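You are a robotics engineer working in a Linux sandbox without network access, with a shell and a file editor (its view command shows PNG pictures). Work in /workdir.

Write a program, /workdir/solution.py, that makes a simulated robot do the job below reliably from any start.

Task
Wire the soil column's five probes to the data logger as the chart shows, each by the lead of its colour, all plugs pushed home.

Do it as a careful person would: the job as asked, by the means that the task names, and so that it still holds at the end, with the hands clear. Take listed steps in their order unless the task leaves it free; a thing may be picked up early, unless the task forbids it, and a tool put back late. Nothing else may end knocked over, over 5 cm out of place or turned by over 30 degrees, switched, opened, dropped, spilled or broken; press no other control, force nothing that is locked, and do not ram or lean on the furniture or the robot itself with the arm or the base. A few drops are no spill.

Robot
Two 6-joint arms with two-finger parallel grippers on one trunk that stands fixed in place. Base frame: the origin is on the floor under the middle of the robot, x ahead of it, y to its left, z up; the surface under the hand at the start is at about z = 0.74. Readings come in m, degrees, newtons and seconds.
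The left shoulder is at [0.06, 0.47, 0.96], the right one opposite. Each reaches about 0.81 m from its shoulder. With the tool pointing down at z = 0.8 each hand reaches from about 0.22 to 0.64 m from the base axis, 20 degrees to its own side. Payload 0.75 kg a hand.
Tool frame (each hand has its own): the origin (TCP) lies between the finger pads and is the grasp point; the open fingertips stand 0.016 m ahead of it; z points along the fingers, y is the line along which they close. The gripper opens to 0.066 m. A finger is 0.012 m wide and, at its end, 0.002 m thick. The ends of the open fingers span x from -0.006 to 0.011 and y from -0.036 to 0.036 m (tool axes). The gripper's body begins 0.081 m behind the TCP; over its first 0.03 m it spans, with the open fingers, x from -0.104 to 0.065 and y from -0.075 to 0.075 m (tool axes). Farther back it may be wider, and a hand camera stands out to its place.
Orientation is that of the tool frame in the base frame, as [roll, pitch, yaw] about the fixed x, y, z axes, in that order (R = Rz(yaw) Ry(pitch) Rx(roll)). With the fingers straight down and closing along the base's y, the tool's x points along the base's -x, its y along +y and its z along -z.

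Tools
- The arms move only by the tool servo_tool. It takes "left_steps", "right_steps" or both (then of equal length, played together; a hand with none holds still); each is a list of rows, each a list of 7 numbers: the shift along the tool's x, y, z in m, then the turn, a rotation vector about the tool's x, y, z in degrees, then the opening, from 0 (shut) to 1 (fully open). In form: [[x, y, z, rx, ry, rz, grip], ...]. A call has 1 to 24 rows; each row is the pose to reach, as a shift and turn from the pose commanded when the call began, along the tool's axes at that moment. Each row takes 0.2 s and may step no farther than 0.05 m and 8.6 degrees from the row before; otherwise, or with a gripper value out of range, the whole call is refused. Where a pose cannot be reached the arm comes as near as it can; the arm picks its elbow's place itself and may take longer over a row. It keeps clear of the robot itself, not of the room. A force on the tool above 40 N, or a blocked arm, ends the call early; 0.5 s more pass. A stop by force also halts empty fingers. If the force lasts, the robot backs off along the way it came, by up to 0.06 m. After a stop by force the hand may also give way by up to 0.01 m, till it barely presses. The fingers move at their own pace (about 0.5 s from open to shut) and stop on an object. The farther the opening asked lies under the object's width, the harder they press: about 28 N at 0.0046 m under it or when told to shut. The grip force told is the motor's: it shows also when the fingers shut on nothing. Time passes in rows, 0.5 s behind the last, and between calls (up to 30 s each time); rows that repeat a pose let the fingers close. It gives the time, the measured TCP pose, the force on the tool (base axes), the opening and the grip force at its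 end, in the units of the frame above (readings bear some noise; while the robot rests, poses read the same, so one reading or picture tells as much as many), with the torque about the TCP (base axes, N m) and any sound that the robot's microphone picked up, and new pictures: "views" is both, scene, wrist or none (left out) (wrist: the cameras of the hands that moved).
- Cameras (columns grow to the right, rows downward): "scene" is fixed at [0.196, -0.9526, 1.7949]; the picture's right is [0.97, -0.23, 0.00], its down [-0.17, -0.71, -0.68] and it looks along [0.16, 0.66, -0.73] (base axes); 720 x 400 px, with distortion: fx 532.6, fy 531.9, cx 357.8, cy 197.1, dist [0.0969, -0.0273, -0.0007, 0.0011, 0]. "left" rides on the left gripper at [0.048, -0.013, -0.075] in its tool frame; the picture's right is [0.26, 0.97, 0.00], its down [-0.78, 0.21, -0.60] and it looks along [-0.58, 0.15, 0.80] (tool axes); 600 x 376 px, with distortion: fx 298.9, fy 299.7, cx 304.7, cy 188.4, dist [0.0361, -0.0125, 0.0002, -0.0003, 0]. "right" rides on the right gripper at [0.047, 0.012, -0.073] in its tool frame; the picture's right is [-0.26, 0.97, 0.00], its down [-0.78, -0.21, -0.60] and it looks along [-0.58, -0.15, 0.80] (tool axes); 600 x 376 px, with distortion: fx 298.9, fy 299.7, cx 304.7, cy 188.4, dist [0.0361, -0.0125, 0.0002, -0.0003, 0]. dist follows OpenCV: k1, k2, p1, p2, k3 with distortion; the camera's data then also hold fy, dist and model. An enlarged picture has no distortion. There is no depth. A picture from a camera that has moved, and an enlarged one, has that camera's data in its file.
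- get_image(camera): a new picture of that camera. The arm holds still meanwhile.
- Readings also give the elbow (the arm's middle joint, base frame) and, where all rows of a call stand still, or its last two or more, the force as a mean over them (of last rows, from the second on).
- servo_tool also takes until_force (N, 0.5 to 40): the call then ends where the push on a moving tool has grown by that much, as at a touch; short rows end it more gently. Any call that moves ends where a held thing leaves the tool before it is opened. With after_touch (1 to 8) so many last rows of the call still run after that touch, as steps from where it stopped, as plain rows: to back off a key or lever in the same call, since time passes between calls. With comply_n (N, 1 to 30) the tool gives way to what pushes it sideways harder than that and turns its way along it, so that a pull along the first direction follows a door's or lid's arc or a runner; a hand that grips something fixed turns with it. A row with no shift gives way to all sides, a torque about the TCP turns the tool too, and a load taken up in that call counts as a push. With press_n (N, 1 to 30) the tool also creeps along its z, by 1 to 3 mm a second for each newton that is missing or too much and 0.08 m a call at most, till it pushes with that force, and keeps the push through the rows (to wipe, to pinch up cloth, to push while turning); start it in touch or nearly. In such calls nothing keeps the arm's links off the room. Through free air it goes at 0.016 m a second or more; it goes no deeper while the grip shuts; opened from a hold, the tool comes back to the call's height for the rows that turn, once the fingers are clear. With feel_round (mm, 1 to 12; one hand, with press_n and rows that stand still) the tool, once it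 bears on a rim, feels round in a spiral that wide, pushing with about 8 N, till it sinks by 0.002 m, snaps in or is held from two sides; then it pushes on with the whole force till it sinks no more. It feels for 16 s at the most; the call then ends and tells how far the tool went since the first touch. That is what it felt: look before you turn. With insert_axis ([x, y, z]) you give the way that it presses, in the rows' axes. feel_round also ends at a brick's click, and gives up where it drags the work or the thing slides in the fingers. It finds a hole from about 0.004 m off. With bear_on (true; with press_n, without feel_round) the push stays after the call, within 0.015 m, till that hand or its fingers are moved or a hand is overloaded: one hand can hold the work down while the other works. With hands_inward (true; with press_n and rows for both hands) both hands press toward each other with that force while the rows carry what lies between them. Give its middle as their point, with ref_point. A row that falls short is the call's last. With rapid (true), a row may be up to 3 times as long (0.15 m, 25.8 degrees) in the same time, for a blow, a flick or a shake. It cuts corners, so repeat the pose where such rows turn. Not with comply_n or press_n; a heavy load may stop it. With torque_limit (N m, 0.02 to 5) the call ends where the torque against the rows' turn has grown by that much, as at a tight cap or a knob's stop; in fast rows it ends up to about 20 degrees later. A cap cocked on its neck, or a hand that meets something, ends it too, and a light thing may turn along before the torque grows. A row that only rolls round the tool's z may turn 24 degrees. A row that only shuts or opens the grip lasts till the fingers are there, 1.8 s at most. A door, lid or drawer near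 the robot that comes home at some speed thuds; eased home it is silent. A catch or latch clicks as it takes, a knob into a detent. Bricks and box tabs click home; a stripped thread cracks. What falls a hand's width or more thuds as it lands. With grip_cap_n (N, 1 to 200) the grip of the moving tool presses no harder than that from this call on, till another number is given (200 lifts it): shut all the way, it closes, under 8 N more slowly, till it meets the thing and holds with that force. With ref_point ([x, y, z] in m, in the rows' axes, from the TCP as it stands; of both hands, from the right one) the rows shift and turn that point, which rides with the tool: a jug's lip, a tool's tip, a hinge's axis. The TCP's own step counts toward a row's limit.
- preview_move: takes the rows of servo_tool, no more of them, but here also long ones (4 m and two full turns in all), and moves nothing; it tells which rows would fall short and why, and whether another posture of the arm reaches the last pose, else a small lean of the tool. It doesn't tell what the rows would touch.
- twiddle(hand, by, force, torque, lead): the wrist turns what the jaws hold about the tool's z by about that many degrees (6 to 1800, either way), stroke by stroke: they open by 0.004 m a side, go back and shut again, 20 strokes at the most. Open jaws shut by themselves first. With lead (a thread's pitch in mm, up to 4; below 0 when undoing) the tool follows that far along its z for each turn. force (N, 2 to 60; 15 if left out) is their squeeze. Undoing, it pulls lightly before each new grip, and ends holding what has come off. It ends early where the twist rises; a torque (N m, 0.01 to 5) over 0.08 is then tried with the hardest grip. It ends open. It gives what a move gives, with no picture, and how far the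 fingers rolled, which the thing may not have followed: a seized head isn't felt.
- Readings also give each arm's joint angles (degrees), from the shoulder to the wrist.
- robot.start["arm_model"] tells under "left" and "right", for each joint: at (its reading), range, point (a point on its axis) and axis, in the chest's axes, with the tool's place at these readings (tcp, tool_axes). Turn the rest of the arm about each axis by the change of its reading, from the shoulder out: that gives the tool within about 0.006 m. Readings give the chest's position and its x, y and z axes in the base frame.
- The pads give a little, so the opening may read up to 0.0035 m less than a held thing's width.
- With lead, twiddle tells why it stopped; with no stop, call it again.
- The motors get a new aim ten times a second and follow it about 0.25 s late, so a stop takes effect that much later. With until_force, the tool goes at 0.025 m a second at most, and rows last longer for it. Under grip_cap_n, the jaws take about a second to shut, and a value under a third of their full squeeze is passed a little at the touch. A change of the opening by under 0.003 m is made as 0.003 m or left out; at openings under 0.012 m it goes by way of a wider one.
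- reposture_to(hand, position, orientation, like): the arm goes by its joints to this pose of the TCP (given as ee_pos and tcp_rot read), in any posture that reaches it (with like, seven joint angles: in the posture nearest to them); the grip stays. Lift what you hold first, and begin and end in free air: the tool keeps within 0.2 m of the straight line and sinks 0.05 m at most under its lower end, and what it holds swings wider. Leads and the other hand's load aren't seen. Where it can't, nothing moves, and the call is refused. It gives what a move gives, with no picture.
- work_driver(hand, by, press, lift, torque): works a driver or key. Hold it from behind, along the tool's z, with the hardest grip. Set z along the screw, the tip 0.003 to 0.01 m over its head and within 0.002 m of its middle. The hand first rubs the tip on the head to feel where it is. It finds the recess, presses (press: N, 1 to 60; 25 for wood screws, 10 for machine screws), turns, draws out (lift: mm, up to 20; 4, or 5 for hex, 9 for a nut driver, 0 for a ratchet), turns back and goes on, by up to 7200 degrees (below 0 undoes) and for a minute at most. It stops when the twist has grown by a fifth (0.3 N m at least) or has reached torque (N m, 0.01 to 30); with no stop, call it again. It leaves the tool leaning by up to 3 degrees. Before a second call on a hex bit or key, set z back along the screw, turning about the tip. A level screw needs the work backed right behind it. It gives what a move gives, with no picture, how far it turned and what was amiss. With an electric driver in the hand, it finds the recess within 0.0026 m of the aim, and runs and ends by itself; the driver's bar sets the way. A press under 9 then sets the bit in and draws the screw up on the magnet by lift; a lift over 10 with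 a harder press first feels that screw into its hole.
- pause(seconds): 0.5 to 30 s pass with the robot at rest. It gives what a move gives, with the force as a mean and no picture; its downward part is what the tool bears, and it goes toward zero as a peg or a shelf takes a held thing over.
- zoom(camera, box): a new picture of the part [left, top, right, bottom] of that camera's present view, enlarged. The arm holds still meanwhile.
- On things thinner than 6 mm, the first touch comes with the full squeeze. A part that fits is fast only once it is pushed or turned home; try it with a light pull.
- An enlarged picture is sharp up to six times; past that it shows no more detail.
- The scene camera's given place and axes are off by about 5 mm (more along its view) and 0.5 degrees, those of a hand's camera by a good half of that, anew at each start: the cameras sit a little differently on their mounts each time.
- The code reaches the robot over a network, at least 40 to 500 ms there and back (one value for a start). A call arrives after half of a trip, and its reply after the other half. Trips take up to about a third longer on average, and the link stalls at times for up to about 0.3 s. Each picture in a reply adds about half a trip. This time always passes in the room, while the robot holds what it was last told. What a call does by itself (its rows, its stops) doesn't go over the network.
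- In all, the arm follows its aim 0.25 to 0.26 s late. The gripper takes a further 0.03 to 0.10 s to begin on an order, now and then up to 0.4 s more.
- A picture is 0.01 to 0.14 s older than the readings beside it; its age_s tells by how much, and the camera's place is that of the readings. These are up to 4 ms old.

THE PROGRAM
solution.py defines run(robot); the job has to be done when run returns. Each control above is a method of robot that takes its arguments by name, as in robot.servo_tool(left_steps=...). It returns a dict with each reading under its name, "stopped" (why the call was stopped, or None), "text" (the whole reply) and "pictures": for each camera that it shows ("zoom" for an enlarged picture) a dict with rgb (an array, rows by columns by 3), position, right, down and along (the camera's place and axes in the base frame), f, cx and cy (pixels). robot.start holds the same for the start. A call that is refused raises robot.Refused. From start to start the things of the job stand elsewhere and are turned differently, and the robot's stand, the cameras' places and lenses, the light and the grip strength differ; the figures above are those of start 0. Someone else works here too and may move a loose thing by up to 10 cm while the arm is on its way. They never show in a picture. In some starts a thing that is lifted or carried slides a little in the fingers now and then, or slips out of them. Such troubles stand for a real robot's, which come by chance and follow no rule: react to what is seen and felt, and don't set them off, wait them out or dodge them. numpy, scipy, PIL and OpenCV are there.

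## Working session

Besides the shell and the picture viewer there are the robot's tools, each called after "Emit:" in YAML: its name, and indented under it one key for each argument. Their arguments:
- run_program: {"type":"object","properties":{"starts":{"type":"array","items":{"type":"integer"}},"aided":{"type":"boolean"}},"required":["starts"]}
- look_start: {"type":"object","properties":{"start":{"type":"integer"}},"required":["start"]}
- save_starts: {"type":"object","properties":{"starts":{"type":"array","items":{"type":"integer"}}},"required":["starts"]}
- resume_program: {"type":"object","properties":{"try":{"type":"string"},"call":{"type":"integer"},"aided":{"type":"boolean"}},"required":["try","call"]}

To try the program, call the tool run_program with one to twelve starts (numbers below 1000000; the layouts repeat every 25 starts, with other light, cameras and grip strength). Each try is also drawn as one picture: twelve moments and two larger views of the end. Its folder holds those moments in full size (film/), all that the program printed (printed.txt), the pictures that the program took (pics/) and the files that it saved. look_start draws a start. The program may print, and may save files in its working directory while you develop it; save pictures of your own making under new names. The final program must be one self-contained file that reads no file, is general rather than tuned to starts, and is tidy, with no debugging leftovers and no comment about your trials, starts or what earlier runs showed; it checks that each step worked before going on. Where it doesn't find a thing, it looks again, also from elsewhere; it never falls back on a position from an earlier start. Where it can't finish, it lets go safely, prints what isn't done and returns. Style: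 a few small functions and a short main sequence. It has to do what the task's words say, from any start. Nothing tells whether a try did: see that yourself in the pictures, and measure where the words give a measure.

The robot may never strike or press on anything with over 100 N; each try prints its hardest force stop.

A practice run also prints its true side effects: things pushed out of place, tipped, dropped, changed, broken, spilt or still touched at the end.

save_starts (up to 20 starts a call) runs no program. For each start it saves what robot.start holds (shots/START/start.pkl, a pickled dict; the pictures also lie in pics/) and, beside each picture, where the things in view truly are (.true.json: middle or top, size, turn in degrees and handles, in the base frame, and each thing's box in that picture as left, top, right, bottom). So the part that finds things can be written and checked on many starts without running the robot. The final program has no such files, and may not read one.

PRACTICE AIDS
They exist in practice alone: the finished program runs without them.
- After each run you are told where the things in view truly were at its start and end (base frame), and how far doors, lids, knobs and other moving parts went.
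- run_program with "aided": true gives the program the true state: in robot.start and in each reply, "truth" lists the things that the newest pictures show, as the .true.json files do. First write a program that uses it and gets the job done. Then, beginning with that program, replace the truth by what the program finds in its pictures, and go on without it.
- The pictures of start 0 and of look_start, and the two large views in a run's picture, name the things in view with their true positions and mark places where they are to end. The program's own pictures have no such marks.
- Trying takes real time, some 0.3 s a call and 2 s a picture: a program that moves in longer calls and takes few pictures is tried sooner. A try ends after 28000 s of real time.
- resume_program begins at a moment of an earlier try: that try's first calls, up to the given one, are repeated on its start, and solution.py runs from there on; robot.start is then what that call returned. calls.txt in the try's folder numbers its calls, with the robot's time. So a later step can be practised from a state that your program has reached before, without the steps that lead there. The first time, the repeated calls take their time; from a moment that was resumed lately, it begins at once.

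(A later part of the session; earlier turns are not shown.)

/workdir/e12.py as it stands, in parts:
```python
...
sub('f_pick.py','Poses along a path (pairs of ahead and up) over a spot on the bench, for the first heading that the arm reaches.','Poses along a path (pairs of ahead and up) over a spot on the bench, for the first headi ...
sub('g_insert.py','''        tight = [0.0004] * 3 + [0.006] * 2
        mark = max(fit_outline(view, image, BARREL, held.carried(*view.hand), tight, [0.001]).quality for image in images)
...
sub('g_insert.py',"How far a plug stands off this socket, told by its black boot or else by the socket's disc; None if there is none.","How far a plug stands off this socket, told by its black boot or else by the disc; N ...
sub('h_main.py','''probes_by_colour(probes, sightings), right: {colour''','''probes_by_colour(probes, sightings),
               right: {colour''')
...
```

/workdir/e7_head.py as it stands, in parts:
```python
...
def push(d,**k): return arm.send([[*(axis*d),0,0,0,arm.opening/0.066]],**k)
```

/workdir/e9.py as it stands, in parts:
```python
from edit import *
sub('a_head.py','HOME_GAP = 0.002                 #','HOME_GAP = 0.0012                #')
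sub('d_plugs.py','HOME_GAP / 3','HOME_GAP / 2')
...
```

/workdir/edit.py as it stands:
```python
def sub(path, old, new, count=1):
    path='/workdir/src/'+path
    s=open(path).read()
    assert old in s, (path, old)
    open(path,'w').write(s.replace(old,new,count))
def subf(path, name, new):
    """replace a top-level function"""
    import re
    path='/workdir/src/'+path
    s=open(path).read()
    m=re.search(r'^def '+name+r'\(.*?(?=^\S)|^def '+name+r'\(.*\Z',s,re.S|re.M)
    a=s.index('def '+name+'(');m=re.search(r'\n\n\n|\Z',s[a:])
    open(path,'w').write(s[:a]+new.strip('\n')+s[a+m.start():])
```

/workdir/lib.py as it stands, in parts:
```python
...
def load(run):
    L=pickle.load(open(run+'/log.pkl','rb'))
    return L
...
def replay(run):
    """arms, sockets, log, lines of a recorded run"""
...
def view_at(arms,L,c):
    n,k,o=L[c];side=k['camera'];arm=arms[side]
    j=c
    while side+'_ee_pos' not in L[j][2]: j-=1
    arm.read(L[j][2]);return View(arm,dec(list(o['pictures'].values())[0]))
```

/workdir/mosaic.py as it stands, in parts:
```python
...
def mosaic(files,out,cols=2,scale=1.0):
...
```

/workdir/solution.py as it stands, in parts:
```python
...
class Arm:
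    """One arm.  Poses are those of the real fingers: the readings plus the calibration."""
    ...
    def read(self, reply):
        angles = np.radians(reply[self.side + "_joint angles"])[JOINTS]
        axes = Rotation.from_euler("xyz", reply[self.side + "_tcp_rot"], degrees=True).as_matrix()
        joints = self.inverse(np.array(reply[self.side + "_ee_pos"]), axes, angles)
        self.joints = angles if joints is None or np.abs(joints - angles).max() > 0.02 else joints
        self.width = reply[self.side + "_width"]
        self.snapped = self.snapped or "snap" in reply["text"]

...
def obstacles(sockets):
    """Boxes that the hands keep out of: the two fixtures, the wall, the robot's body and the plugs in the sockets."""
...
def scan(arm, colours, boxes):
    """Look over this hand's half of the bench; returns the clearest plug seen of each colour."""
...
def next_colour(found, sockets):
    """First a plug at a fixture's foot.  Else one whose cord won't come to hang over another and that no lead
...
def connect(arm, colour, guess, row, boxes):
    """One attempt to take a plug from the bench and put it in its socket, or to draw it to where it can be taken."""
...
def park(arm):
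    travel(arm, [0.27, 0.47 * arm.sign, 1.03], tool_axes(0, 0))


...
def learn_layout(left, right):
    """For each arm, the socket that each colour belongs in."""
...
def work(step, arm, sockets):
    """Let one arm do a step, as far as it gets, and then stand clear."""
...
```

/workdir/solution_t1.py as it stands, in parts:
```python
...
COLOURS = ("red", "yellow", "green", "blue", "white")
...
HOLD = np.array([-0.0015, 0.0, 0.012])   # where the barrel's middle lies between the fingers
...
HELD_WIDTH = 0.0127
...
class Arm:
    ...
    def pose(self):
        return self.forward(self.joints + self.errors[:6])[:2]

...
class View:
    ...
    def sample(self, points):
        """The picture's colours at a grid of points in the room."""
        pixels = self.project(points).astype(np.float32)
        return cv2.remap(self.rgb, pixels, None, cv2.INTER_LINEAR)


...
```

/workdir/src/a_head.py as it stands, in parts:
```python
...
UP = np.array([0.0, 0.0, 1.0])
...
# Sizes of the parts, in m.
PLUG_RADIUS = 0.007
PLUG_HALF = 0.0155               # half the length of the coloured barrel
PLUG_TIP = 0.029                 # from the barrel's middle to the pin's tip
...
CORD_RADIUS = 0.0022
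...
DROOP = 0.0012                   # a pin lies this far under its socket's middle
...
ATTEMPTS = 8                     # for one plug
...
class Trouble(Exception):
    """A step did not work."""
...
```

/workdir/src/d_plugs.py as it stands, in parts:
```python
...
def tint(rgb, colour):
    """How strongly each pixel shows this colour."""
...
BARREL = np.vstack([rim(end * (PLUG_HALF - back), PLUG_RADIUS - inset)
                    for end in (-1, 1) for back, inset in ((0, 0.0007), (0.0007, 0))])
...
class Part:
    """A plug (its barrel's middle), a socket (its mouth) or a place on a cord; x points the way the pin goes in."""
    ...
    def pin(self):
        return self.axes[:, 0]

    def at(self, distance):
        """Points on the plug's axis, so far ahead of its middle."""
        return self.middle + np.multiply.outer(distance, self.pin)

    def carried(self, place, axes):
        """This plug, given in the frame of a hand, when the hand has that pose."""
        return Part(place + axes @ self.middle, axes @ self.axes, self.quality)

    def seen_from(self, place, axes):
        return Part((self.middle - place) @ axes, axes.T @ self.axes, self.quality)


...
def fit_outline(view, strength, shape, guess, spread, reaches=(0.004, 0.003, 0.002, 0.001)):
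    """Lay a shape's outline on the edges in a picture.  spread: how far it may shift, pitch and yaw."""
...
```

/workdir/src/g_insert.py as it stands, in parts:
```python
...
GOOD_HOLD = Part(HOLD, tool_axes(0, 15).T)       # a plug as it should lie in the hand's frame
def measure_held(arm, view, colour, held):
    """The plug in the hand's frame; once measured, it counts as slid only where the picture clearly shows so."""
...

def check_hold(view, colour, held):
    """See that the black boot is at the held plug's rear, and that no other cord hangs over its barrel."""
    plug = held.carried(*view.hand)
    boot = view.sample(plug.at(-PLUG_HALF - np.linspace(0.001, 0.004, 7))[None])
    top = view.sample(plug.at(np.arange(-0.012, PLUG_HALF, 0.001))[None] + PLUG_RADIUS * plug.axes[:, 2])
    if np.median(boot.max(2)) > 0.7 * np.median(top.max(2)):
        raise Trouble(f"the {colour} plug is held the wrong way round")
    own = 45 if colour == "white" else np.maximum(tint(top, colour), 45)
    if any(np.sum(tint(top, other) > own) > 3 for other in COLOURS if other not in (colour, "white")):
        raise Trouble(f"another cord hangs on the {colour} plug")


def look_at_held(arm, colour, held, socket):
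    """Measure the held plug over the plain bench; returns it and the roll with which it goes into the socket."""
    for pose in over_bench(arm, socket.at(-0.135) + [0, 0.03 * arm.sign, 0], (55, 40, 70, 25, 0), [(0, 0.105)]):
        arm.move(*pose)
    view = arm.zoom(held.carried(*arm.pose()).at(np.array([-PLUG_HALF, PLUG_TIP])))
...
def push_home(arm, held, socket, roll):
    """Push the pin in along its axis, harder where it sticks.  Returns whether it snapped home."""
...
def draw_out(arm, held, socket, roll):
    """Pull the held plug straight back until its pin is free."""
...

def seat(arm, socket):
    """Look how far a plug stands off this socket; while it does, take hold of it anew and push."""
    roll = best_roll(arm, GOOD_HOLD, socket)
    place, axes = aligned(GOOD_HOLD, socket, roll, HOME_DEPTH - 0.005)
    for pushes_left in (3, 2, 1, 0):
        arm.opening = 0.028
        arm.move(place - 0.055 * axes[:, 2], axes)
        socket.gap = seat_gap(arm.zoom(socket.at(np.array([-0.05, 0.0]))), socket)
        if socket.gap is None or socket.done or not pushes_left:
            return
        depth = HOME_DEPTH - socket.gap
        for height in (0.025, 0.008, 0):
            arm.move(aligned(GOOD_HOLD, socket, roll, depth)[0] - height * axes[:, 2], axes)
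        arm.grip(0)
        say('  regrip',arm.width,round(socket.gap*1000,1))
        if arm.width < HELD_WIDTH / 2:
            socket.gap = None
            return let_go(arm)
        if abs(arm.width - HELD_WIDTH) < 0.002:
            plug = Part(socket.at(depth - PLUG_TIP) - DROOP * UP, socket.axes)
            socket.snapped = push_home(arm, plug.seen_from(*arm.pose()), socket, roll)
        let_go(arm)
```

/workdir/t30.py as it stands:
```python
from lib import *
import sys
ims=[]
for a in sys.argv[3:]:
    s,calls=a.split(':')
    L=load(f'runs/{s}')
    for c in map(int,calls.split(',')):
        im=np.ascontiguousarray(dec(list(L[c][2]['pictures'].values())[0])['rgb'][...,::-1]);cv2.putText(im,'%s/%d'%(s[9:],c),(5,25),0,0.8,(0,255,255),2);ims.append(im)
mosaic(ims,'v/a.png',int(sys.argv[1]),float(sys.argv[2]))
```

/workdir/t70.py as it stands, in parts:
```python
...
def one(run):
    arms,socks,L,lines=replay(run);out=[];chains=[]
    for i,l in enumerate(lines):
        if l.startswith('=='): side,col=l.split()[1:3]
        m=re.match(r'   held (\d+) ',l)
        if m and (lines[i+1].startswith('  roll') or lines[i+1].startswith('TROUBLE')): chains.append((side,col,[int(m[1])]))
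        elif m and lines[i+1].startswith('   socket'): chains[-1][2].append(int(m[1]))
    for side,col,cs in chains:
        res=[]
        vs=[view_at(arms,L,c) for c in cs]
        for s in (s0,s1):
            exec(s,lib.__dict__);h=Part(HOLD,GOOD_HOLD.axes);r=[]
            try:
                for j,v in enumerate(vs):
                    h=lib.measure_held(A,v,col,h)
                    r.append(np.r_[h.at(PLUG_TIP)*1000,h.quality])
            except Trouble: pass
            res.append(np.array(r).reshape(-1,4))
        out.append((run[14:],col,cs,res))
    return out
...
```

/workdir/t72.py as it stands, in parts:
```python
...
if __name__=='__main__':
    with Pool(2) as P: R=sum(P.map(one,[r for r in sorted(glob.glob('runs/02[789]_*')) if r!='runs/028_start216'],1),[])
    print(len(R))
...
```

View /workdir/runs/030_start314/film.png

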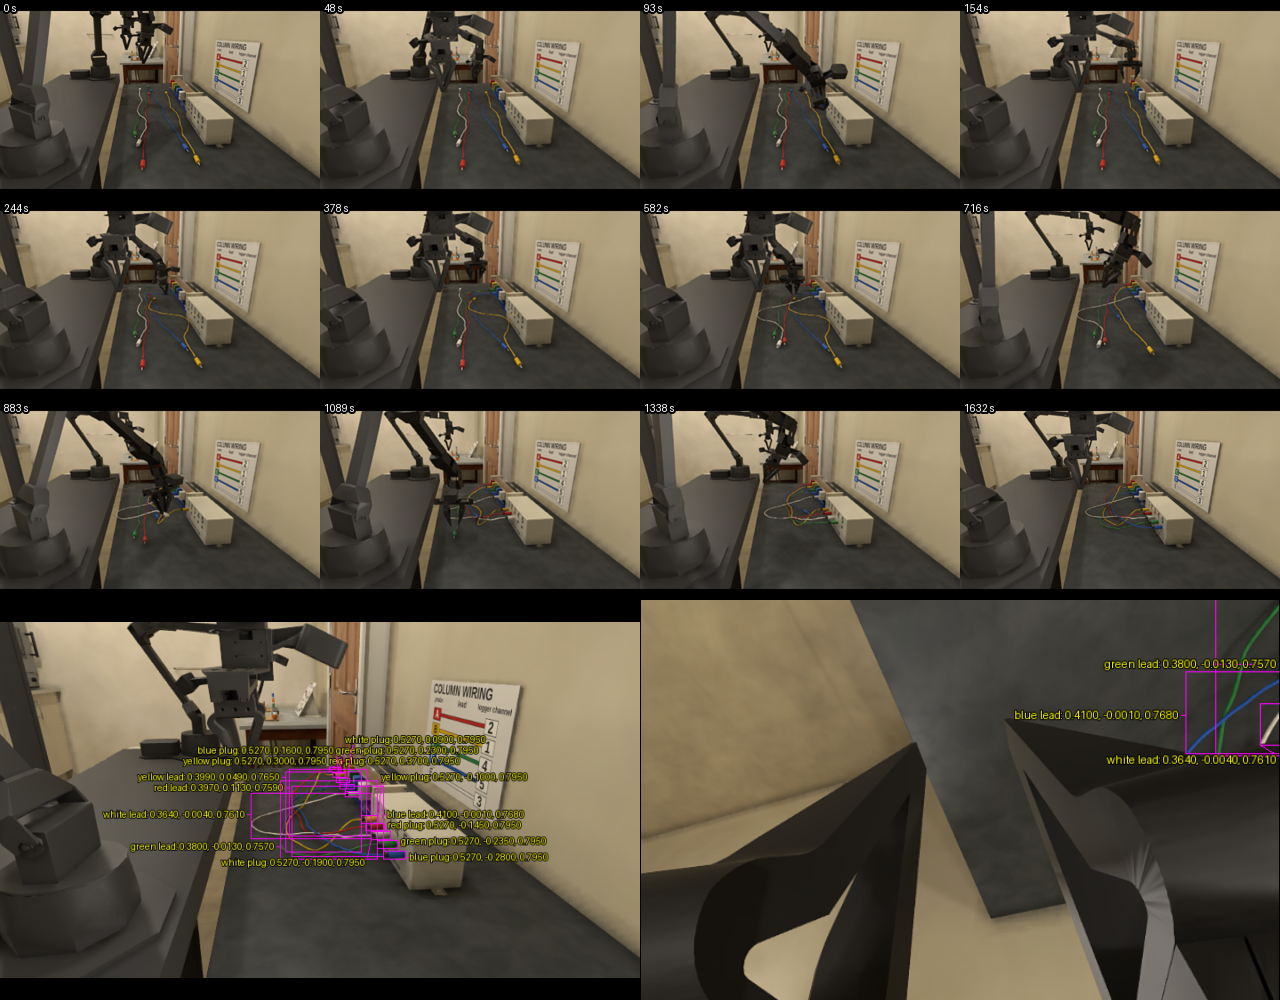

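```bash
cd /workdir; ls runs/030_start314 | head; head -5 runs/030_start314/calls.txt | cut -c1-250; for s in 310 314; do echo == $s; grep -n -i "stop\|force" runs/030_start$s/calls.txt | cut -c1-250 | head -5; done; grep -c -i "pop\|thud" runs/030_*/calls.txt
```

```text
calls.txt
film
film.png
pics
printed.txt
solution.py
1 3.9 s servo_tool
2 6.7 s servo_tool
3 7.7 s pause
4 8.8 s pause
5 8.9 s get_image
== 310
== 314
runs/030_start300/calls.txt:0
runs/030_start301/calls.txt:0
runs/030_start302/calls.txt:0
runs/030_start306/calls.txt:0
runs/030_start308/calls.txt:0
runs/030_start310/calls.txt:0
runs/030_start313/calls.txt:0
runs/030_start314/calls.txt:0
runs/030_start315/calls.txt:0
runs/030_start317/calls.txt:0
```

```bash
cd /workdir; ls runs/030_start314/pics | grep -c png; ls runs/030_start314/pics | grep -v json | tr '\n' ' ' | sed 's/\.png//g;s/\.jpg//g' | cut -c1-3500; echo; cat mosaic.py
```

```text
184
000_left 000_right 000_scene 006_left 013_left 019_left 024_left 030_left 035_left 043_left 049_left 054_left 059_left 064_left 077_right 085_right 090_right 095_right 1001_zoom 1009_right 100_right 1013_right 1018_right 1023_right 1028_right 1033_right 1039_right 1042_right 1047_right 1058_right 105_right 1068_zoom 1077_zoom 1081_zoom 110_right 1114_zoom 1121_zoom 1146_zoom 1151_right 1155_right 1160_right 1164_right 1173_right 117_right 1181_right 1188_right 1195_right 1200_right 1206_right 122_right 125_right 1270_right 1289_right 1293_right 1296_right 1300_right 1308_right 1313_right 1318_right 131_left 1326_right 1331_right 1336_right 1340_right 1348_right 1357_right 1369_zoom 136_left 1378_zoom 1383_zoom 1408_zoom 1416_zoom 1419_zoom 1425_zoom 1429_zoom 1432_zoom 1440_zoom 1446_zoom 1451_zoom 1459_zoom 145_left 1463_zoom 1470_left 1473_left 1483_left 1495_zoom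 1504_zoom 1508_zoom 1535_zoom 1547_zoom 1551_zoom 1557_zoom 1561_zoom 1565_zoom 1575_zoom 1580_zoom 1585_zoom 1593_zoom 1596_zoom 160_left 179_left 183_left 192_left 201_left 216_zoom 226_zoom 230_zoom 254_zoom 261_left 265_left 270_left 280_left 292_zoom 298_zoom 303_zoom 331_zoom 336_left 341_left 348_left 352_left 362_left 374_left 396_left 401_left 404_left 412_left 424_zoom 432_zoom 437_zoom 462_zoom 467_left 476_left 483_left 494_zoom 502_zoom 507_zoom 532_zoom 540_left 547_left 558_left 567_zoom 574_zoom 579_zoom 614_zoom 621_zoom 647_zoom 676_zoom 699_zoom 708_right 715_right 721_right 725_right 734_right 747_zoom 754_zoom 759_zoom 792_zoom 798_right 804_right 809_right 814_right 820_right 824_right 830_right 838_right 842_right 848_right 859_zoom 868_zoom 873_zoom 895_zoom 900_right 904_right 912_right 916_right 923_right 929_right 933_right 937_right 941_right 951_right 963_zoom 972_zoom 977_zoom 

import sys,cv2,numpy as np
def mosaic(files,out,cols=2,scale=1.0):
    ims=[cv2.imread(f) if isinstance(f,str) else f for f in files]
    ims=[cv2.resize(i,None,fx=scale,fy=scale,interpolation=cv2.INTER_AREA if scale<1 else cv2.INTER_CUBIC) for i in ims]
    h=max(i.shape[0] for i in ims);w=max(i.shape[1] for i in ims)
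    rows=(len(ims)+cols-1)//cols
    M=np.zeros((rows*h,cols*w,3),np.uint8)
    for k,i in enumerate(ims):
        M[k//cols*h:k//cols*h+i.shape[0],k%cols*w:k%cols*w+i.shape[1]]=i
    cv2.imwrite(out,M)
if __name__=='__main__':
    mosaic(sys.argv[4:],sys.argv[1],int(sys.argv[2]),float(sys.argv[3]))
```

```bash
cd /workdir; cat > t74.py <<'EOF'
import sys,glob,cv2
from mosaic import mosaic
ims=[]
for a in sys.argv[3:]:
    run,cs=a.split(':')
    for c in cs.split(','):
        f=[x for x in glob.glob('runs/%s/pics/%03d_*'%(run,int(c))) if not x.endswith('json')][0]
        im=cv2.resize(cv2.imread(f),(600,376));cv2.putText(im,run[9:]+'/'+c,(5,25),0,0.8,(0,255,255),2);ims.append(im)
mosaic(ims,'v/a.png',int(sys.argv[1]),float(sys.argv[2]))
EOF
python t74.py 5 0.62 030_start314:579,614,621,647,676,699,1081,1114,1121,1146,1206,1270,1416,1419,1425,1429,1432,1470,1483,1535; ls runs/030_start310/pics | grep -v json | sed 's/\.png//g;s/\.jpg//g' | sort -n | tr '\n' ' '
```

```text
000_left 000_right 000_scene 006_left 015_left 020_left 026_left 035_left 040_left 048_left 053_left 058_left 063_left 073_left 085_right 093_right 098_right 107_right 113_right 119_right 126_right 134_right 138_right 143_right 151_left 156_left 163_left 173_left 193_left 197_left 204_left 212_left 222_zoom 231_zoom 236_zoom 264_zoom 270_left 275_left 283_left 291_left 304_zoom 310_zoom 316_zoom 343_zoom 349_left 354_left 358_left 364_left 378_zoom 384_zoom 389_zoom 416_zoom 421_left 425_left 430_left 441_left 452_zoom 462_zoom 467_zoom 496_zoom 503_left 511_left 515_left 525_left 537_left 557_left 566_left 576_left 591_zoom 596_zoom 601_zoom 628_zoom 634_right 642_right 655_right 675_right 679_right 688_right 693_right 703_right 717_zoom 727_zoom 734_zoom 760_zoom 768_right 773_right 781_right 787_right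 793_right 807_zoom 813_zoom 821_zoom 849_zoom 855_right 859_right 867_right 874_right 884_right 899_zoom 907_zoom 914_zoom 946_zoom 951_right 956_right 961_right 965_right 975_right 989_zoom 995_zoom 1002_zoom 1028_zoom 1034_right 1038_right 1045_right 1050_right 1105_right 1125_right 1129_right 1134_right 1138_right 1148_right 1163_zoom 1172_zoom 1179_zoom 1209_zoom 1220_zoom 1223_zoom 1228_zoom 1232_zoom 1235_zoom 1246_zoom 1254_zoom 1261_zoom 1269_zoom 1277_zoom 
```

View /workdir/v/a.png

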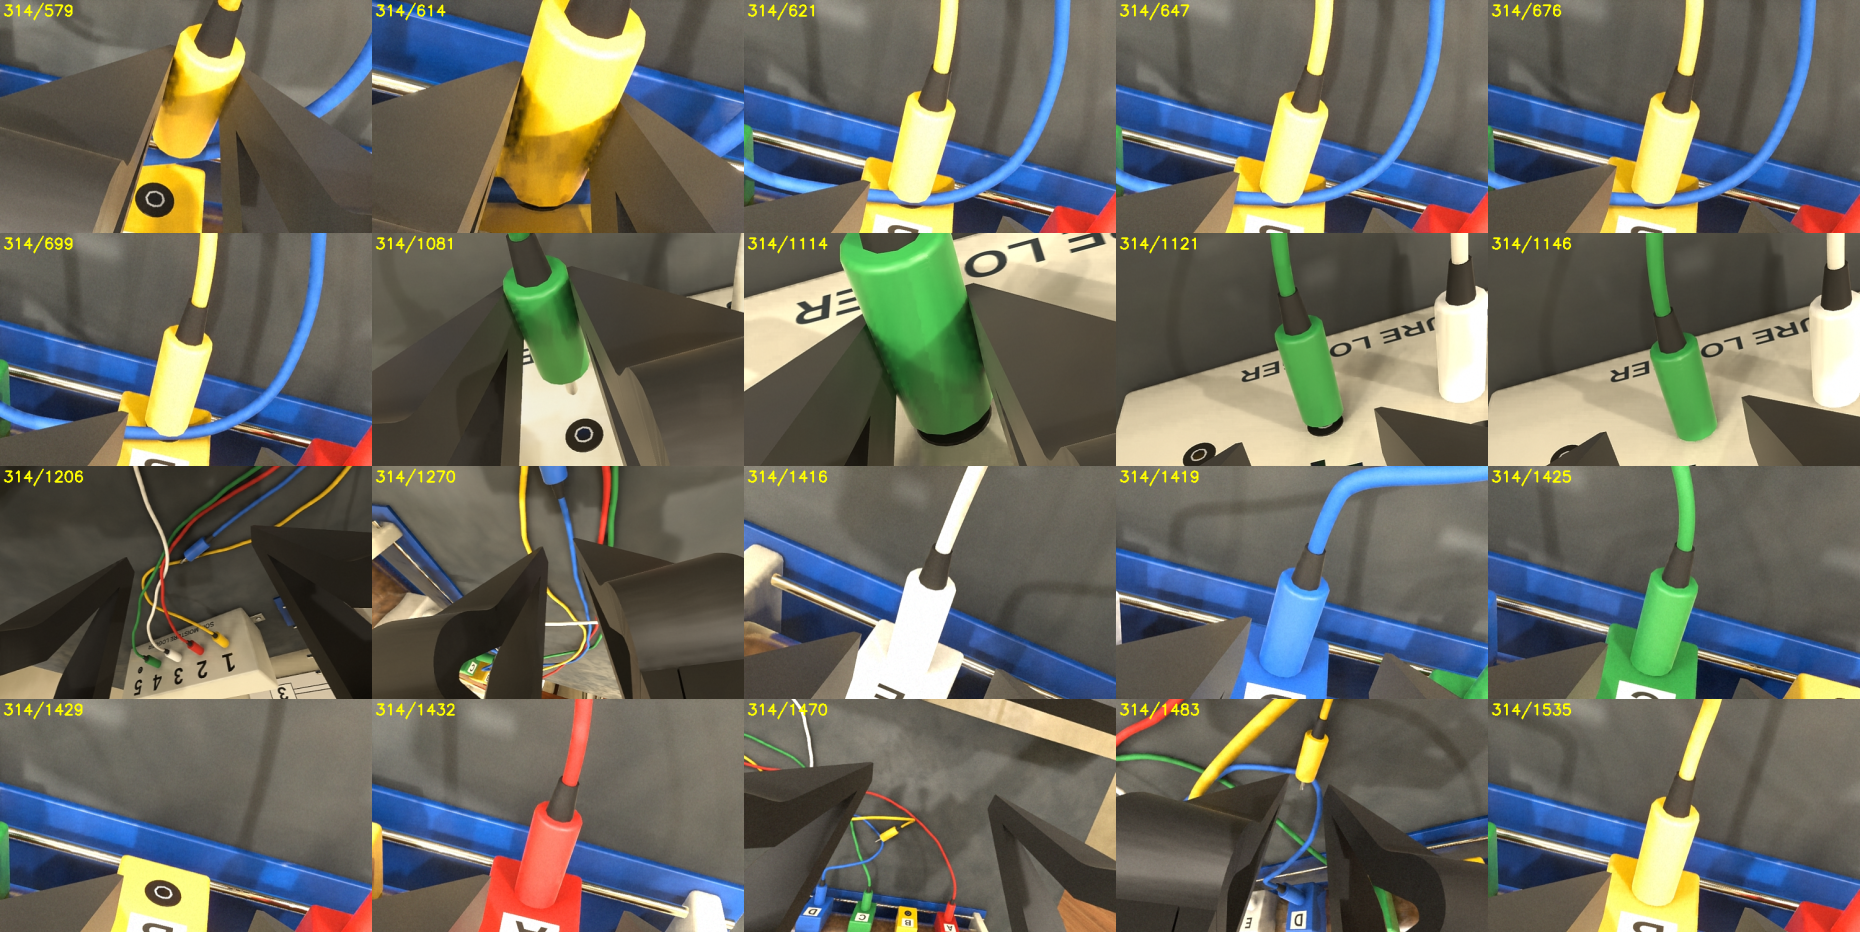

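```bash
cd /workdir; python t74.py 4 0.75 030_start314:540,547,558,567,574,579 030_start310:655,1105
```

```text
(no output)
```

View /workdir/v/a.png

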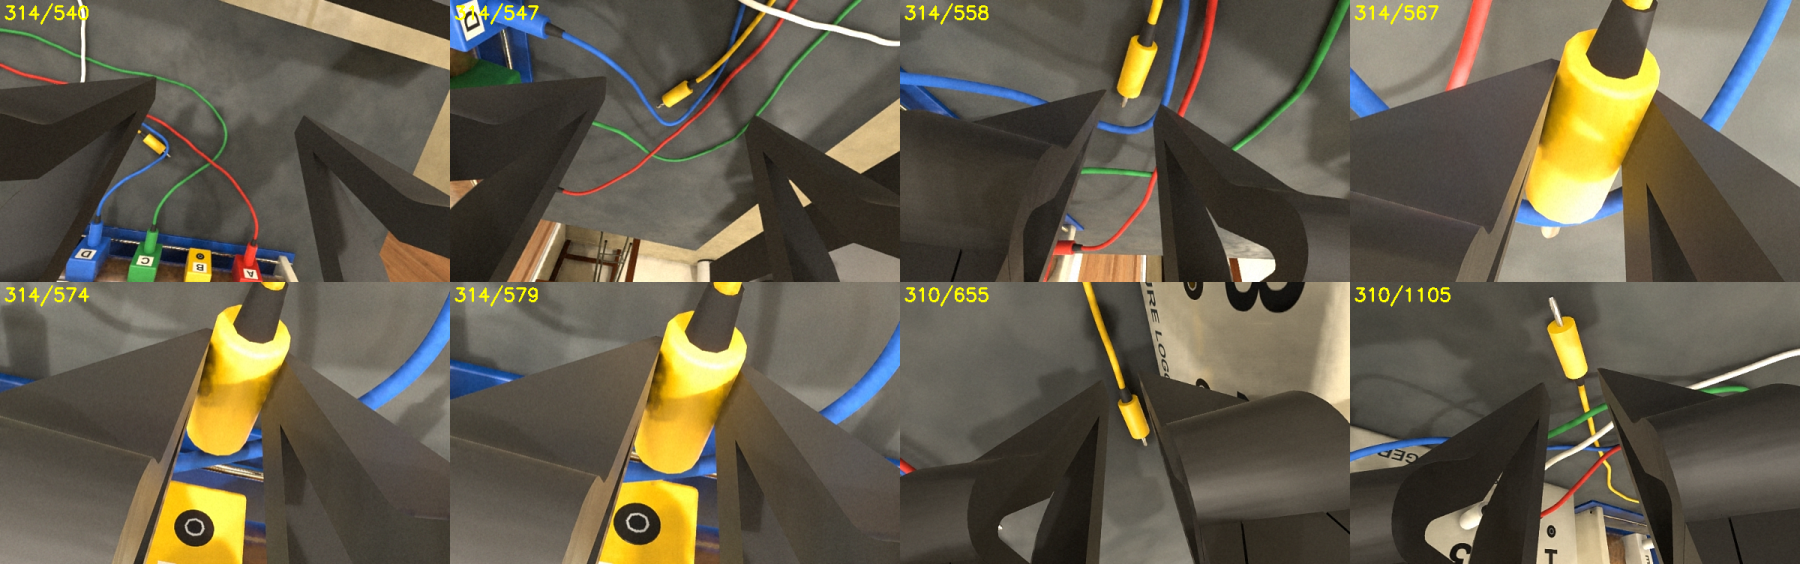

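```bash
cd /workdir; cat t68.py; cat runs/030_start314/pics/567_zoom.json; cat > t75.py <<'EOF'
from lib import *
import lib,sys
from multiprocessing import Pool
lib.say=lambda *a:None
class A: width=HELD_WIDTH
D=np.arange(0.016,0.0301,0.001)
def feat(v,col,h):
    plug=h.carried(*v.hand)
    line=v.sample(plug.at(D)[None]+0.002*plug.axes[:,2])
    own=45 if col=='white' else np.maximum(tint(line,col),45)
    return {o:np.where(tint(line,o)>own,tint(line,o),0)[0].astype(int) for o in COLOURS if o not in (col,'white')}
def one(run):
    arms,socks,L,lines=replay(run);out=[]
    for i,l in enumerate(lines):
        if l.startswith('=='): side,col=l.split()[1:3]
        m=re.match(r'   held (\d+) ',l)
        if m and (lines[i+1].startswith('  roll') or lines[i+1].startswith('TROUBLE')):
            v=view_at(arms,L,int(m[1]))
            try: h=lib.measure_held(A,v,col,Part(HOLD,GOOD_HOLD.axes))
            except Trouble: continue
            out.append((run[5:],int(m[1]),col,feat(v,col,h)))
    return out
if __name__=='__main__':
    with Pool(2) as P: R=sum(P.map(one,[r for r in sorted(glob.glob('runs/02[789]_*')) if r!='runs/028_start216'],1),[])
    print(len(R))
    for r in R:
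        for o,f in r[3].items():
            if f.any(): print(*r[:3],o,f)
    arms,socks,L,lines=replay('runs/029_start216');v=view_at(arms,L,730)
    j=json.load(open('runs/030_start314/pics/567_zoom.json'));j=j.get('camera',j) if isinstance(j.get('camera'),dict) else j
    v.rgb=cv2.imread('runs/030_start314/pics/567_zoom.png')[...,::-1].copy();v.focal=np.array([j['f']]*2);v.middle=np.array([j['cx'],j['cy']])
    h=fit_outline(v,cv2.GaussianBlur(tint(v.rgb,'yellow'),(0,0),0.7),BARREL,GOOD_HOLD.carried(*v.hand),[0.006,0.006,0.006,0.15,0.05]).seen_from(*v.hand)
    print(h.middle,h.quality,feat(v,'yellow',h))
EOF
time python t75.py
```

```text
from t64 import *
import lib
lib.say=lambda *a:None
class A: width=HELD_WIDTH
for run,c,col,h,v in held_views():
    try:
        g=lib.measure_held(A,v,col,Part(h.middle,h.axes));lib.check_hold(v,col,g)
    except Trouble as t: print(run,c,t)
# put-down reach
arms,socks,L,lines=replay('runs/028_start205')
for side,arm in arms.items():
  for x in (0.30,0.36,0.43,0.48):
    print(side,x,[ (round(heading_of(-p[0][1][:,0])) if p else None) for p in [over_bench(arm,[x,y*arm.sign],(80,60,100,40,0,-40),((0.035, 0.11), (0.035, 0.04), (0, 0.03), (0, 0.024), (0, 0.0205))) for y in (-0.1,0,0.1,0.2,0.3,0.4,0.5,0.58)]])
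{"position": [0.3779, 0.267, 0.9071], "right": [-0.9388, 0.3356, -0.0778], "down": [0.159, 0.6226, 0.7662], "along": [0.3055, 0.7069, -0.6379], "f": 842.1, "cx": 312.8, "cy": 260.6, "age_s": 0.031}393
027_start104 470 white blue [  0   0   0   0   0   0   0   0   0   0   0   0 107   0   0]
027_start111 350 blue yellow [ 0  0  0  0  0  0  0  0  0  0  0 60 82 80 55]
027_start111 823 yellow green [ 0  0  0  0  0  0  0  0  0  0  0  0  0  0 94]
027_start111 982 red blue [  0   0   0   0   0   0   0   0   0   0   0   0  80  93 104]
027_start112 698 red blue [ 0  0  0  0  0  0  0  0  0  0  0  0  0  0 61]
027_start113 454 white green [ 0  0  0  0  0  0  0  0  0  0  0  0  0 46 82]
027_start115 173 yellow blue [ 0  0  0  0  0  0  0  0  0  0  0  0  0  0 66]
027_start121 306 white green [  0   0   0   0   0   0   0   0   0   0   0  55 154 166 160]
027_start121 787 yellow green [ 0  0  0  0  0  0  0  0  0  0  0  0  0  0 66]
027_start124 296 green red [ 0  0  0  0  0  0  0  0  0  0  0  0  0 60 91]
027_start124 1073 yellow green [ 0  0  0  0  0  0  0  0  0  0  0  0  0 55 79]
028_start200 998 yellow green [  0   0   0   0   0   0   0   0   0   0   0  84 117 133 144]
028_start201 230 blue yellow [ 0  0  0  0  0  0  0  0  0  0  0 74 79 53  0]
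028_start205 612 red blue [  0   0   0   0   0   0 109   0   0   0   0   0   0   0   0]
028_start207 959 red blue [  0   0   0   0   0   0   0   0   0   0   0   0  79  89 100]
028_start208 513 blue yellow [ 0  0  0  0  0  0  0  0  0  0  0 69 74 72 78]
028_start208 966 red blue [ 0  0  0  0  0  0  0  0  0  0  0  0 79 79 75]
028_start214 1117 yellow green [  0   0   0   0   0   0   0   0   0   0   0 141 159 154 109]
028_start217 983 yellow green [ 0  0  0  0  0  0  0  0  0  0  0  0  0  0 67]
029_start216 1469 yellow green [  0   0   0   0   0   0   0   0   0   0   0   0 172 177 153]
029_start218 888 yellow green [  0   0   0   0   0   0   0   0   0   0   0   0  99 118 130]
029_start218 930 yellow green [  0   0   0   0   0   0   0   0   0   0   0   0  90 115 129]
029_start223 926 yellow green [  0   0   0   0   0   0   0   0   0   0   0   0  48 111 124]
029_start229 350 blue yellow [  0   0   0   0   0   0   0   0   0   0   0 101 129 108  74]
029_start236 251 green red [  0   0   0   0   0   0   0   0   0   0   0 144 147 144 146]
029_start236 501 yellow red [  0   0   0   0   0   0   0   0   0   0   0   0   0  80 100]
029_start236 501 yellow green [  0   0   0   0   0   0  67  88 103 117 106  61   0   0   0]
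029_start236 608 yellow blue [ 0  0  0  0  0  0  0  0  0  0  0  0 75 84 71]
029_start237 823 red blue [ 0  0  0  0  0  0  0  0  0  0  0  0  0  0 75]
[-0.0022  0.0009  0.0142] 0.578125 {'red': array([0, 0, 0, 0, 0, 0, 0, 0, 0, 0, 0, 0, 0, 0, 0]), 'green': array([0, 0, 0, 0, 0, 0, 0, 0, 0, 0, 0, 0, 0, 0, 0]), 'blue': array([ 0,  0,  0,  0,  0,  0, 87, 81,  0,  0,  0,  0,  0,  0,  0])}
real	0m19.430s
user	0m34.962s
sys	0m0.779s
```

```bash
cd /workdir; cat > e13.py <<'EOF'
from edit import *
subf('g_insert.py','check_hold','''
def check_hold(view, colour, held):
    """See that the black boot is at the held plug's rear, and that no other cord hangs over its barrel or pin."""
    def along(distances, radius):
        return view.sample(plug.at(distances)[None] + radius * plug.axes[:, 2])

    plug = held.carried(*view.hand)
    boot = along(-PLUG_HALF - np.linspace(0.001, 0.004, 7), 0)
    barrel = along(np.arange(-0.012, PLUG_HALF, 0.001), PLUG_RADIUS)
    if np.median(boot.max(2)) > 0.7 * np.median(barrel.max(2)):
        raise Trouble(f"the {colour} plug is held the wrong way round")
    top = np.hstack([barrel, along(np.arange(0.02, 0.025, 0.00025), PIN_RADIUS)])
    own = 45 if colour == "white" else np.maximum(tint(top, colour), 45)
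    if any(np.sum(tint(top, other) > own) > 3 for other in COLOURS if other not in (colour, "white")):
        raise Trouble(f"another cord hangs on the {colour} plug")
''')
sub('a_head.py','PLUG_RADIUS = 0.007\n','PLUG_RADIUS, PIN_RADIUS = 0.007, 0.002\n')
sub('g_insert.py','''def seat(arm, socket):
    """Look how far a plug stands off this socket; while it does, take hold of it anew and push."""
''','''def seat(arm, socket, undo=False):
    """Look how far a plug stands off this socket; while it does, take hold of it anew and push.

    With undo, a plug that stays as far off as a pinched cord would keep it is pulled out again.
    """
''')
sub('g_insert.py','''            plug = Part(socket.at(depth - PLUG_TIP) - DROOP * UP, socket.axes)
            socket.snapped = push_home(arm, plug.seen_from(*arm.pose()), socket, roll)
''','''            held = Part(socket.at(depth - PLUG_TIP) - DROOP * UP, socket.axes).seen_from(*arm.pose())
            if undo and pushes_left == 1 and socket.gap > CORD_RADIUS:
                socket.gap = None
                draw_out(arm, held, socket, roll)
                raise Trouble("something is caught between a plug and its socket")
            socket.snapped = push_home(arm, held, socket, roll)
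''')
sub('h_main.py','''        seat(arm, socket)
    except''','''        seat(arm, socket, undo=attempt < ATTEMPTS - 2)
    except''')
EOF
python e13.py
cat > t76.py <<'EOF'
from lib import *
import lib,sys
from multiprocessing import Pool
lib.say=lambda *a:None
class A: width=HELD_WIDTH
def one(run):
    arms,socks,L,lines=replay(run);out=[]
    for i,l in enumerate(lines):
        if l.startswith('=='): side,col=l.split()[1:3]
        m=re.match(r'   held (\d+) ',l)
        if m and (lines[i+1].startswith('  roll') or lines[i+1].startswith('TROUBLE')):
            v=view_at(arms,L,int(m[1]))
            try: check_hold(v,col,lib.measure_held(A,v,col,Part(HOLD,GOOD_HOLD.axes)))
            except Trouble as t: out.append((run[5:],int(m[1]),str(t),lines[i+1][:50]))
    return out
if __name__=='__main__':
    with Pool(2) as P: R=sum(P.map(one,[r for r in sorted(glob.glob('runs/02[789]_*')) if r!='runs/028_start216'],1),[])
    for r in R: print(*r)
    import os
    arms,socks,L,lines=replay('runs/029_start216');v=view_at(arms,L,730)
    j=json.load(open('runs/030_start314/pics/567_zoom.json'))
    v.rgb=cv2.imread('runs/030_start314/pics/567_zoom.png')[...,::-1].copy();v.focal=np.array([j['f']]*2);v.middle=np.array([j['cx'],j['cy']])
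    h=fit_outline(v,cv2.GaussianBlur(tint(v.rgb,'yellow'),(0,0),0.7),BARREL,GOOD_HOLD.carried(*v.hand),[0.006,0.006,0.006,0.15,0.05]).seen_from(*v.hand)
    try: check_hold(v,'yellow',h)
    except Trouble as t: print(314,t)
    # seat gap on the pinched plug
EOF
python t76.py; python t30.py 3 0.8 029_start236:501 028_start205:612 030_start314:567 2>/dev/null || python t30.py 2 0.8 029_start236:501 028_start205:612; grep -h "regrip" runs/02[789]_*/out.txt | sort | uniq -c | sort -k4 -n | head -50
```

```text
027_start103 847 the red plug does not show between the fingers TROUBLE 847 the red plug does not show between the
027_start103 1250 the yellow plug does not show between the fingers TROUBLE 1250 the yellow plug does not show between
028_start205 612 another cord hangs on the red plug   roll 0
028_start210 765 the white plug is held the wrong way round   roll 0
028_start210 811 the white plug is held the wrong way round   roll 0
028_start210 855 the white plug is held the wrong way round   roll 0
029_start216 616 the yellow plug is held the wrong way round TROUBLE 616 another cord hangs on the yellow plug
029_start229 776 another cord hangs on the red plug TROUBLE 776 another cord hangs on the red plug
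029_start236 501 another cord hangs on the yellow plug   roll 0
314 another cord hangs on the yellow plug
      1   regrip 0.0127 1.0
      1   regrip 0.0126 2.3
      1   regrip 0.0125 2.5
      4   regrip 0.0126 2.5
      4   regrip 0.0126 2.8
      1   regrip 0.0125 3.0
      1   regrip 0.0126 3.0
      1   regrip 0.0125 3.3
      1   regrip 0.0125 3.5
      1   regrip 0.0124 3.8
      2   regrip 0.0126 3.8
      1   regrip 0.0126 4.0
      1   regrip 0.0126 4.3
      1   regrip 0.0127 4.5
      2   regrip 0.0126 4.5
      3   regrip 0.0125 4.5
      1   regrip 0.0126 5.0
      2   regrip 0.0125 6.0
      1   regrip 0.0126 7.3
```

View /workdir/v/a.png

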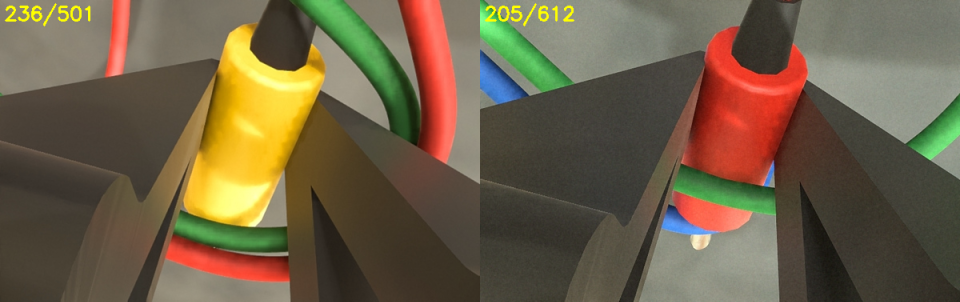

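```bash
cd /workdir; cat src/*.py | sed 's/np.arange(0.02, 0.025, 0.00025), PIN_RADIUS/np.array([0.0]), PLUG_RADIUS/' > solution.py; cat >> solution.py <<'EOF'

def main(robot):
    global seat_gap
    arms = (Arm(robot, "left"), Arm(robot, "right"))
    sockets = learn_layout(*arms)
    work(wire, arms[0], sockets)
    if 'is caught' not in open('out.txt').read():
        real, n = seat_gap, [0]
        def fake(view, socket):
            n[0] += 1
            gap = real(view, socket)
            return 0.003 if n[0] <= 3 else gap
        seat_gap = fake
        row = sockets[arms[1]]
        found = scan(arms[1], list(row), obstacles(sockets))
        colour = next_colour(found, row)
        say('== right', colour)
        connect(arms[1], colour, found[colour], row, obstacles(sockets))
        park(arms[1])
EOF
grep -c "np.array(\[0.0\]), PLUG_RADIUS" solution.py
```

```text
1
```

Emit:
run_program:
  starts: [314]
  aided: true

```text
start 314: the program ran to its end; ended at 774 s after 670 calls; force stops 0; side effects: none; picture: runs/031_start314/film.png
truly, at the start (base frame, m): red lead middle [0.346, -0.043, 0.743]; red plug middle [0.385, 0.32, 0.747], turned 1.0 degrees; red plug middle [0.308, -0.406, 0.747], turned -5.0 degrees; yellow lead middle [0.494, -0.04, 0.743]; yellow plug middle [0.506, 0.325, 0.747], turned 0.0 degrees; yellow plug middle [0.482, -0.405, 0.747], turned 154.0 degrees; green lead middle [0.342, 0.146, 0.743]; green plug middle [0.392, 0.506, 0.747], turned 170.0 degrees; green plug middle [0.287, -0.214, 0.747], turned 179.0 degrees; blue lead middle [0.436, 0.031, 0.743]; blue plug middle [0.407, 0.395, 0.747], turned 130.0 degrees; blue plug middle [0.464, -0.333, 0.747], turned -176.0 degrees; white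 lead middle [0.321, 0.075, 0.744]; white plug middle [0.329, 0.436, 0.747], turned -3.0 degrees; white plug middle [0.299, -0.282, 0.747], turned 164.0 degrees
truly, at the end (base frame, m): red lead middle [0.371, 0.085, 0.753]; red plug middle [0.527, 0.37, 0.795], turned -104.0 degrees; red plug middle [0.322, -0.273, 0.747], turned 176.0 degrees; yellow lead middle [0.447, -0.006, 0.754]; yellow plug middle [0.527, 0.3, 0.795], turned 90.0 degrees; yellow plug middle [0.484, -0.367, 0.747], turned 9.0 degrees; green lead middle [0.338, 0.111, 0.75]; green plug middle [0.527, 0.23, 0.795], turned 91.0 degrees; green plug middle [0.285, -0.218, 0.747], turned 174.0 degrees; blue lead middle [0.416, -0.003, 0.75]; blue plug middle [0.527, 0.16, 0.795], turned 85.0 degrees; blue plug middle [0.467, -0.34, 0.747], turned -163.0 degrees; white lead middle [0.302, -0.01, 0.752]; white plug middle [0.527, 0.09, 0.795], turned -91.0 degrees; white plug middle [0.3, -0.289, 0.747], turned -9.0 degrees
the red plug was not found
the fingers did not close on the yellow plug alone
```

```bash
cd /workdir; cat src/*.py > solution.py; cat >> solution.py <<'EOF'

def main(robot):
    global seat_gap
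    arms = (Arm(robot, "left"), Arm(robot, "right"))
    sockets = learn_layout(*arms)
    real, n = seat_gap, [0]
    def fake(view, socket):
        n[0] += 1
        gap = real(view, socket)
        return 0.0025 if n[0] <= 3 else gap
    seat_gap = fake
    row = sockets[arms[0]]
    while row['green'].gap is None and row['green'].attempts < 3:
        found = scan(arms[0], ['green'], obstacles(sockets))
        say('== left green')
        connect(arms[0], 'green', found['green'], row, obstacles(sockets))
    park(arms[0])
EOF
```

```text
(no output)
```

Emit:
run_program:
  starts: [300]

```text
start 300: the program ran to its end; ended at 380 s after 326 calls; force stops 0; side effects: none; picture: runs/032_start300/film.png
truly, at the start (base frame, m): red lead middle [0.492, -0.068, 0.743]; red plug middle [0.525, 0.294, 0.747], turned 180.0 degrees; red plug middle [0.458, -0.431, 0.747], turned -4.0 degrees; yellow lead middle [0.505, 0.019, 0.744]; yellow plug middle [0.519, 0.382, 0.747], turned -4.0 degrees; yellow plug middle [0.494, -0.345, 0.747], turned 177.0 degrees; green lead middle [0.262, -0.02, 0.743]; green plug middle [0.272, 0.344, 0.747], turned 178.0 degrees; green plug middle [0.253, -0.385, 0.747], turned 173.0 degrees; blue lead middle [0.374, 0.036, 0.743]; blue plug middle [0.368, 0.401, 0.747], turned 164.0 degrees; blue plug middle [0.379, -0.329, 0.747], turned -180.0 degrees; white lead middle [0.304, 0.015, 0.743]; white plug middle [0.312, 0.38, 0.747], turned 4.0 degrees; white plug middle [0.295, -0.35, 0.747], turned 178.0 degrees
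truly, at the end (base frame, m): red lead middle [0.492, -0.068, 0.743]; red plug middle [0.525, 0.294, 0.747], turned 180.0 degrees; red plug middle [0.458, -0.431, 0.747], turned -4.0 degrees; yellow lead middle [0.505, 0.019, 0.744]; yellow plug middle [0.519, 0.382, 0.747], turned -4.0 degrees; yellow plug middle [0.494, -0.345, 0.747], turned 177.0 degrees; green lead middle [0.309, -0.015, 0.751]; green plug middle [0.527, 0.18, 0.795], turned -93.0 degrees; green plug middle [0.253, -0.352, 0.747], turned 168.0 degrees; blue lead middle [0.374, 0.036, 0.743]; blue plug middle [0.368, 0.401, 0.747], turned 166.0 degrees; blue plug middle [0.38, -0.329, 0.747], turned 179.0 degrees; white lead middle [0.304, 0.015, 0.743]; white plug middle [0.312, 0.38, 0.747], turned 19.0 degrees; white plug middle [0.295, -0.35, 0.747], turned 176.0 degrees
something is caught between a plug and its socket
```

```bash
cd /workdir; python tidy.py; awk 'length>120' solution.py; grep -n -i "debug\|say(\|LOG\b\|open(\|fake" solution.py; diff solution_t1.py solution.py | grep -c '^[<>]'; cp solution.py solution_t2.py; grep -v " l to \| r to \|push" runs/032_start300/out.txt | cut -c1-110 | tail -28; tail -14 solution.py
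```

```text
unused {'_'}
undefined set()
attrs unused set()
1373 lines; longest 120
31
   held 151 [-5.2  0.2 13.5] tilt 12.4 yaw 0.0 0.73 
   socket [ 0.   0.3 -0.1] 1.0
   held 156 [-4.5  0.5 13.2] tilt 12.2 yaw 0.1 0.73 
   socket [-0.4  0.2  0.2] 1.0
   tip [-3.  -0.5 -2.6]
   seat 182 [-0.5 -1.  -1.  -1.  -0.5] 0.98
  regrip 0.0125 2.5
   tip [12.5  0.   0. ]
   seat 209 [-0.5 -0.7 -0.7 -0.7 -0.5] 0.99
  regrip 0.0125 2.5
   tip [12.5 -0.   0. ]
   seat 236 [-0.7 -1.2 -1.2 -1.  -0.7] 0.99
  regrip 0.0125 2.5
TROUBLE 249 something is caught between a plug and its socket
== left green
  close 267 [([0.343, 0.352, 0.745], 65, -0.01, 0.91)]
  plan (0, 0, 15, 0.024, 0.007) 0.0
  hover 274 [0.3435 0.3519 0.7454] -0.01 65.2 0.91
  grip 0.0128 [-0.0012 -0.0007  0.012 ] [0.9 1.3 2.9]
  lift True 2
   held 286 [-2.   0.6 12.8] tilt 15.1 yaw 0.3 0.77 
  roll 0
   held 295 [-2.6  0.2 13.3] tilt 14.9 yaw 0.3 0.75 
   socket [-0.2  0.4  0.1] 1.0
   held 300 [-2.2  0.1 13.1] tilt 14.5 yaw 0.3 0.75 
   socket [-0.3 -0.   0.1] 1.0
   tip [-0.9 -0.2 -0.5]
   seat 324 [-0.5 -0.7 -0.7 -0.7 -0.2] 0.98


def run(robot):
    arms, sockets = (Arm(robot, "left"), Arm(robot, "right")), None
    try:
        sockets = learn_layout(*arms)
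        for _ in range(ROUNDS):
            for step, arm in product((wire, inspect), arms):
                work(step, arm, sockets)
            if not not_done(sockets):
                return print("All ten plugs are home.")
    except Trouble as trouble:
        print(trouble)
    print("Not plugged in:", ", ".join(not_done(sockets)) if sockets else "all leads")
```

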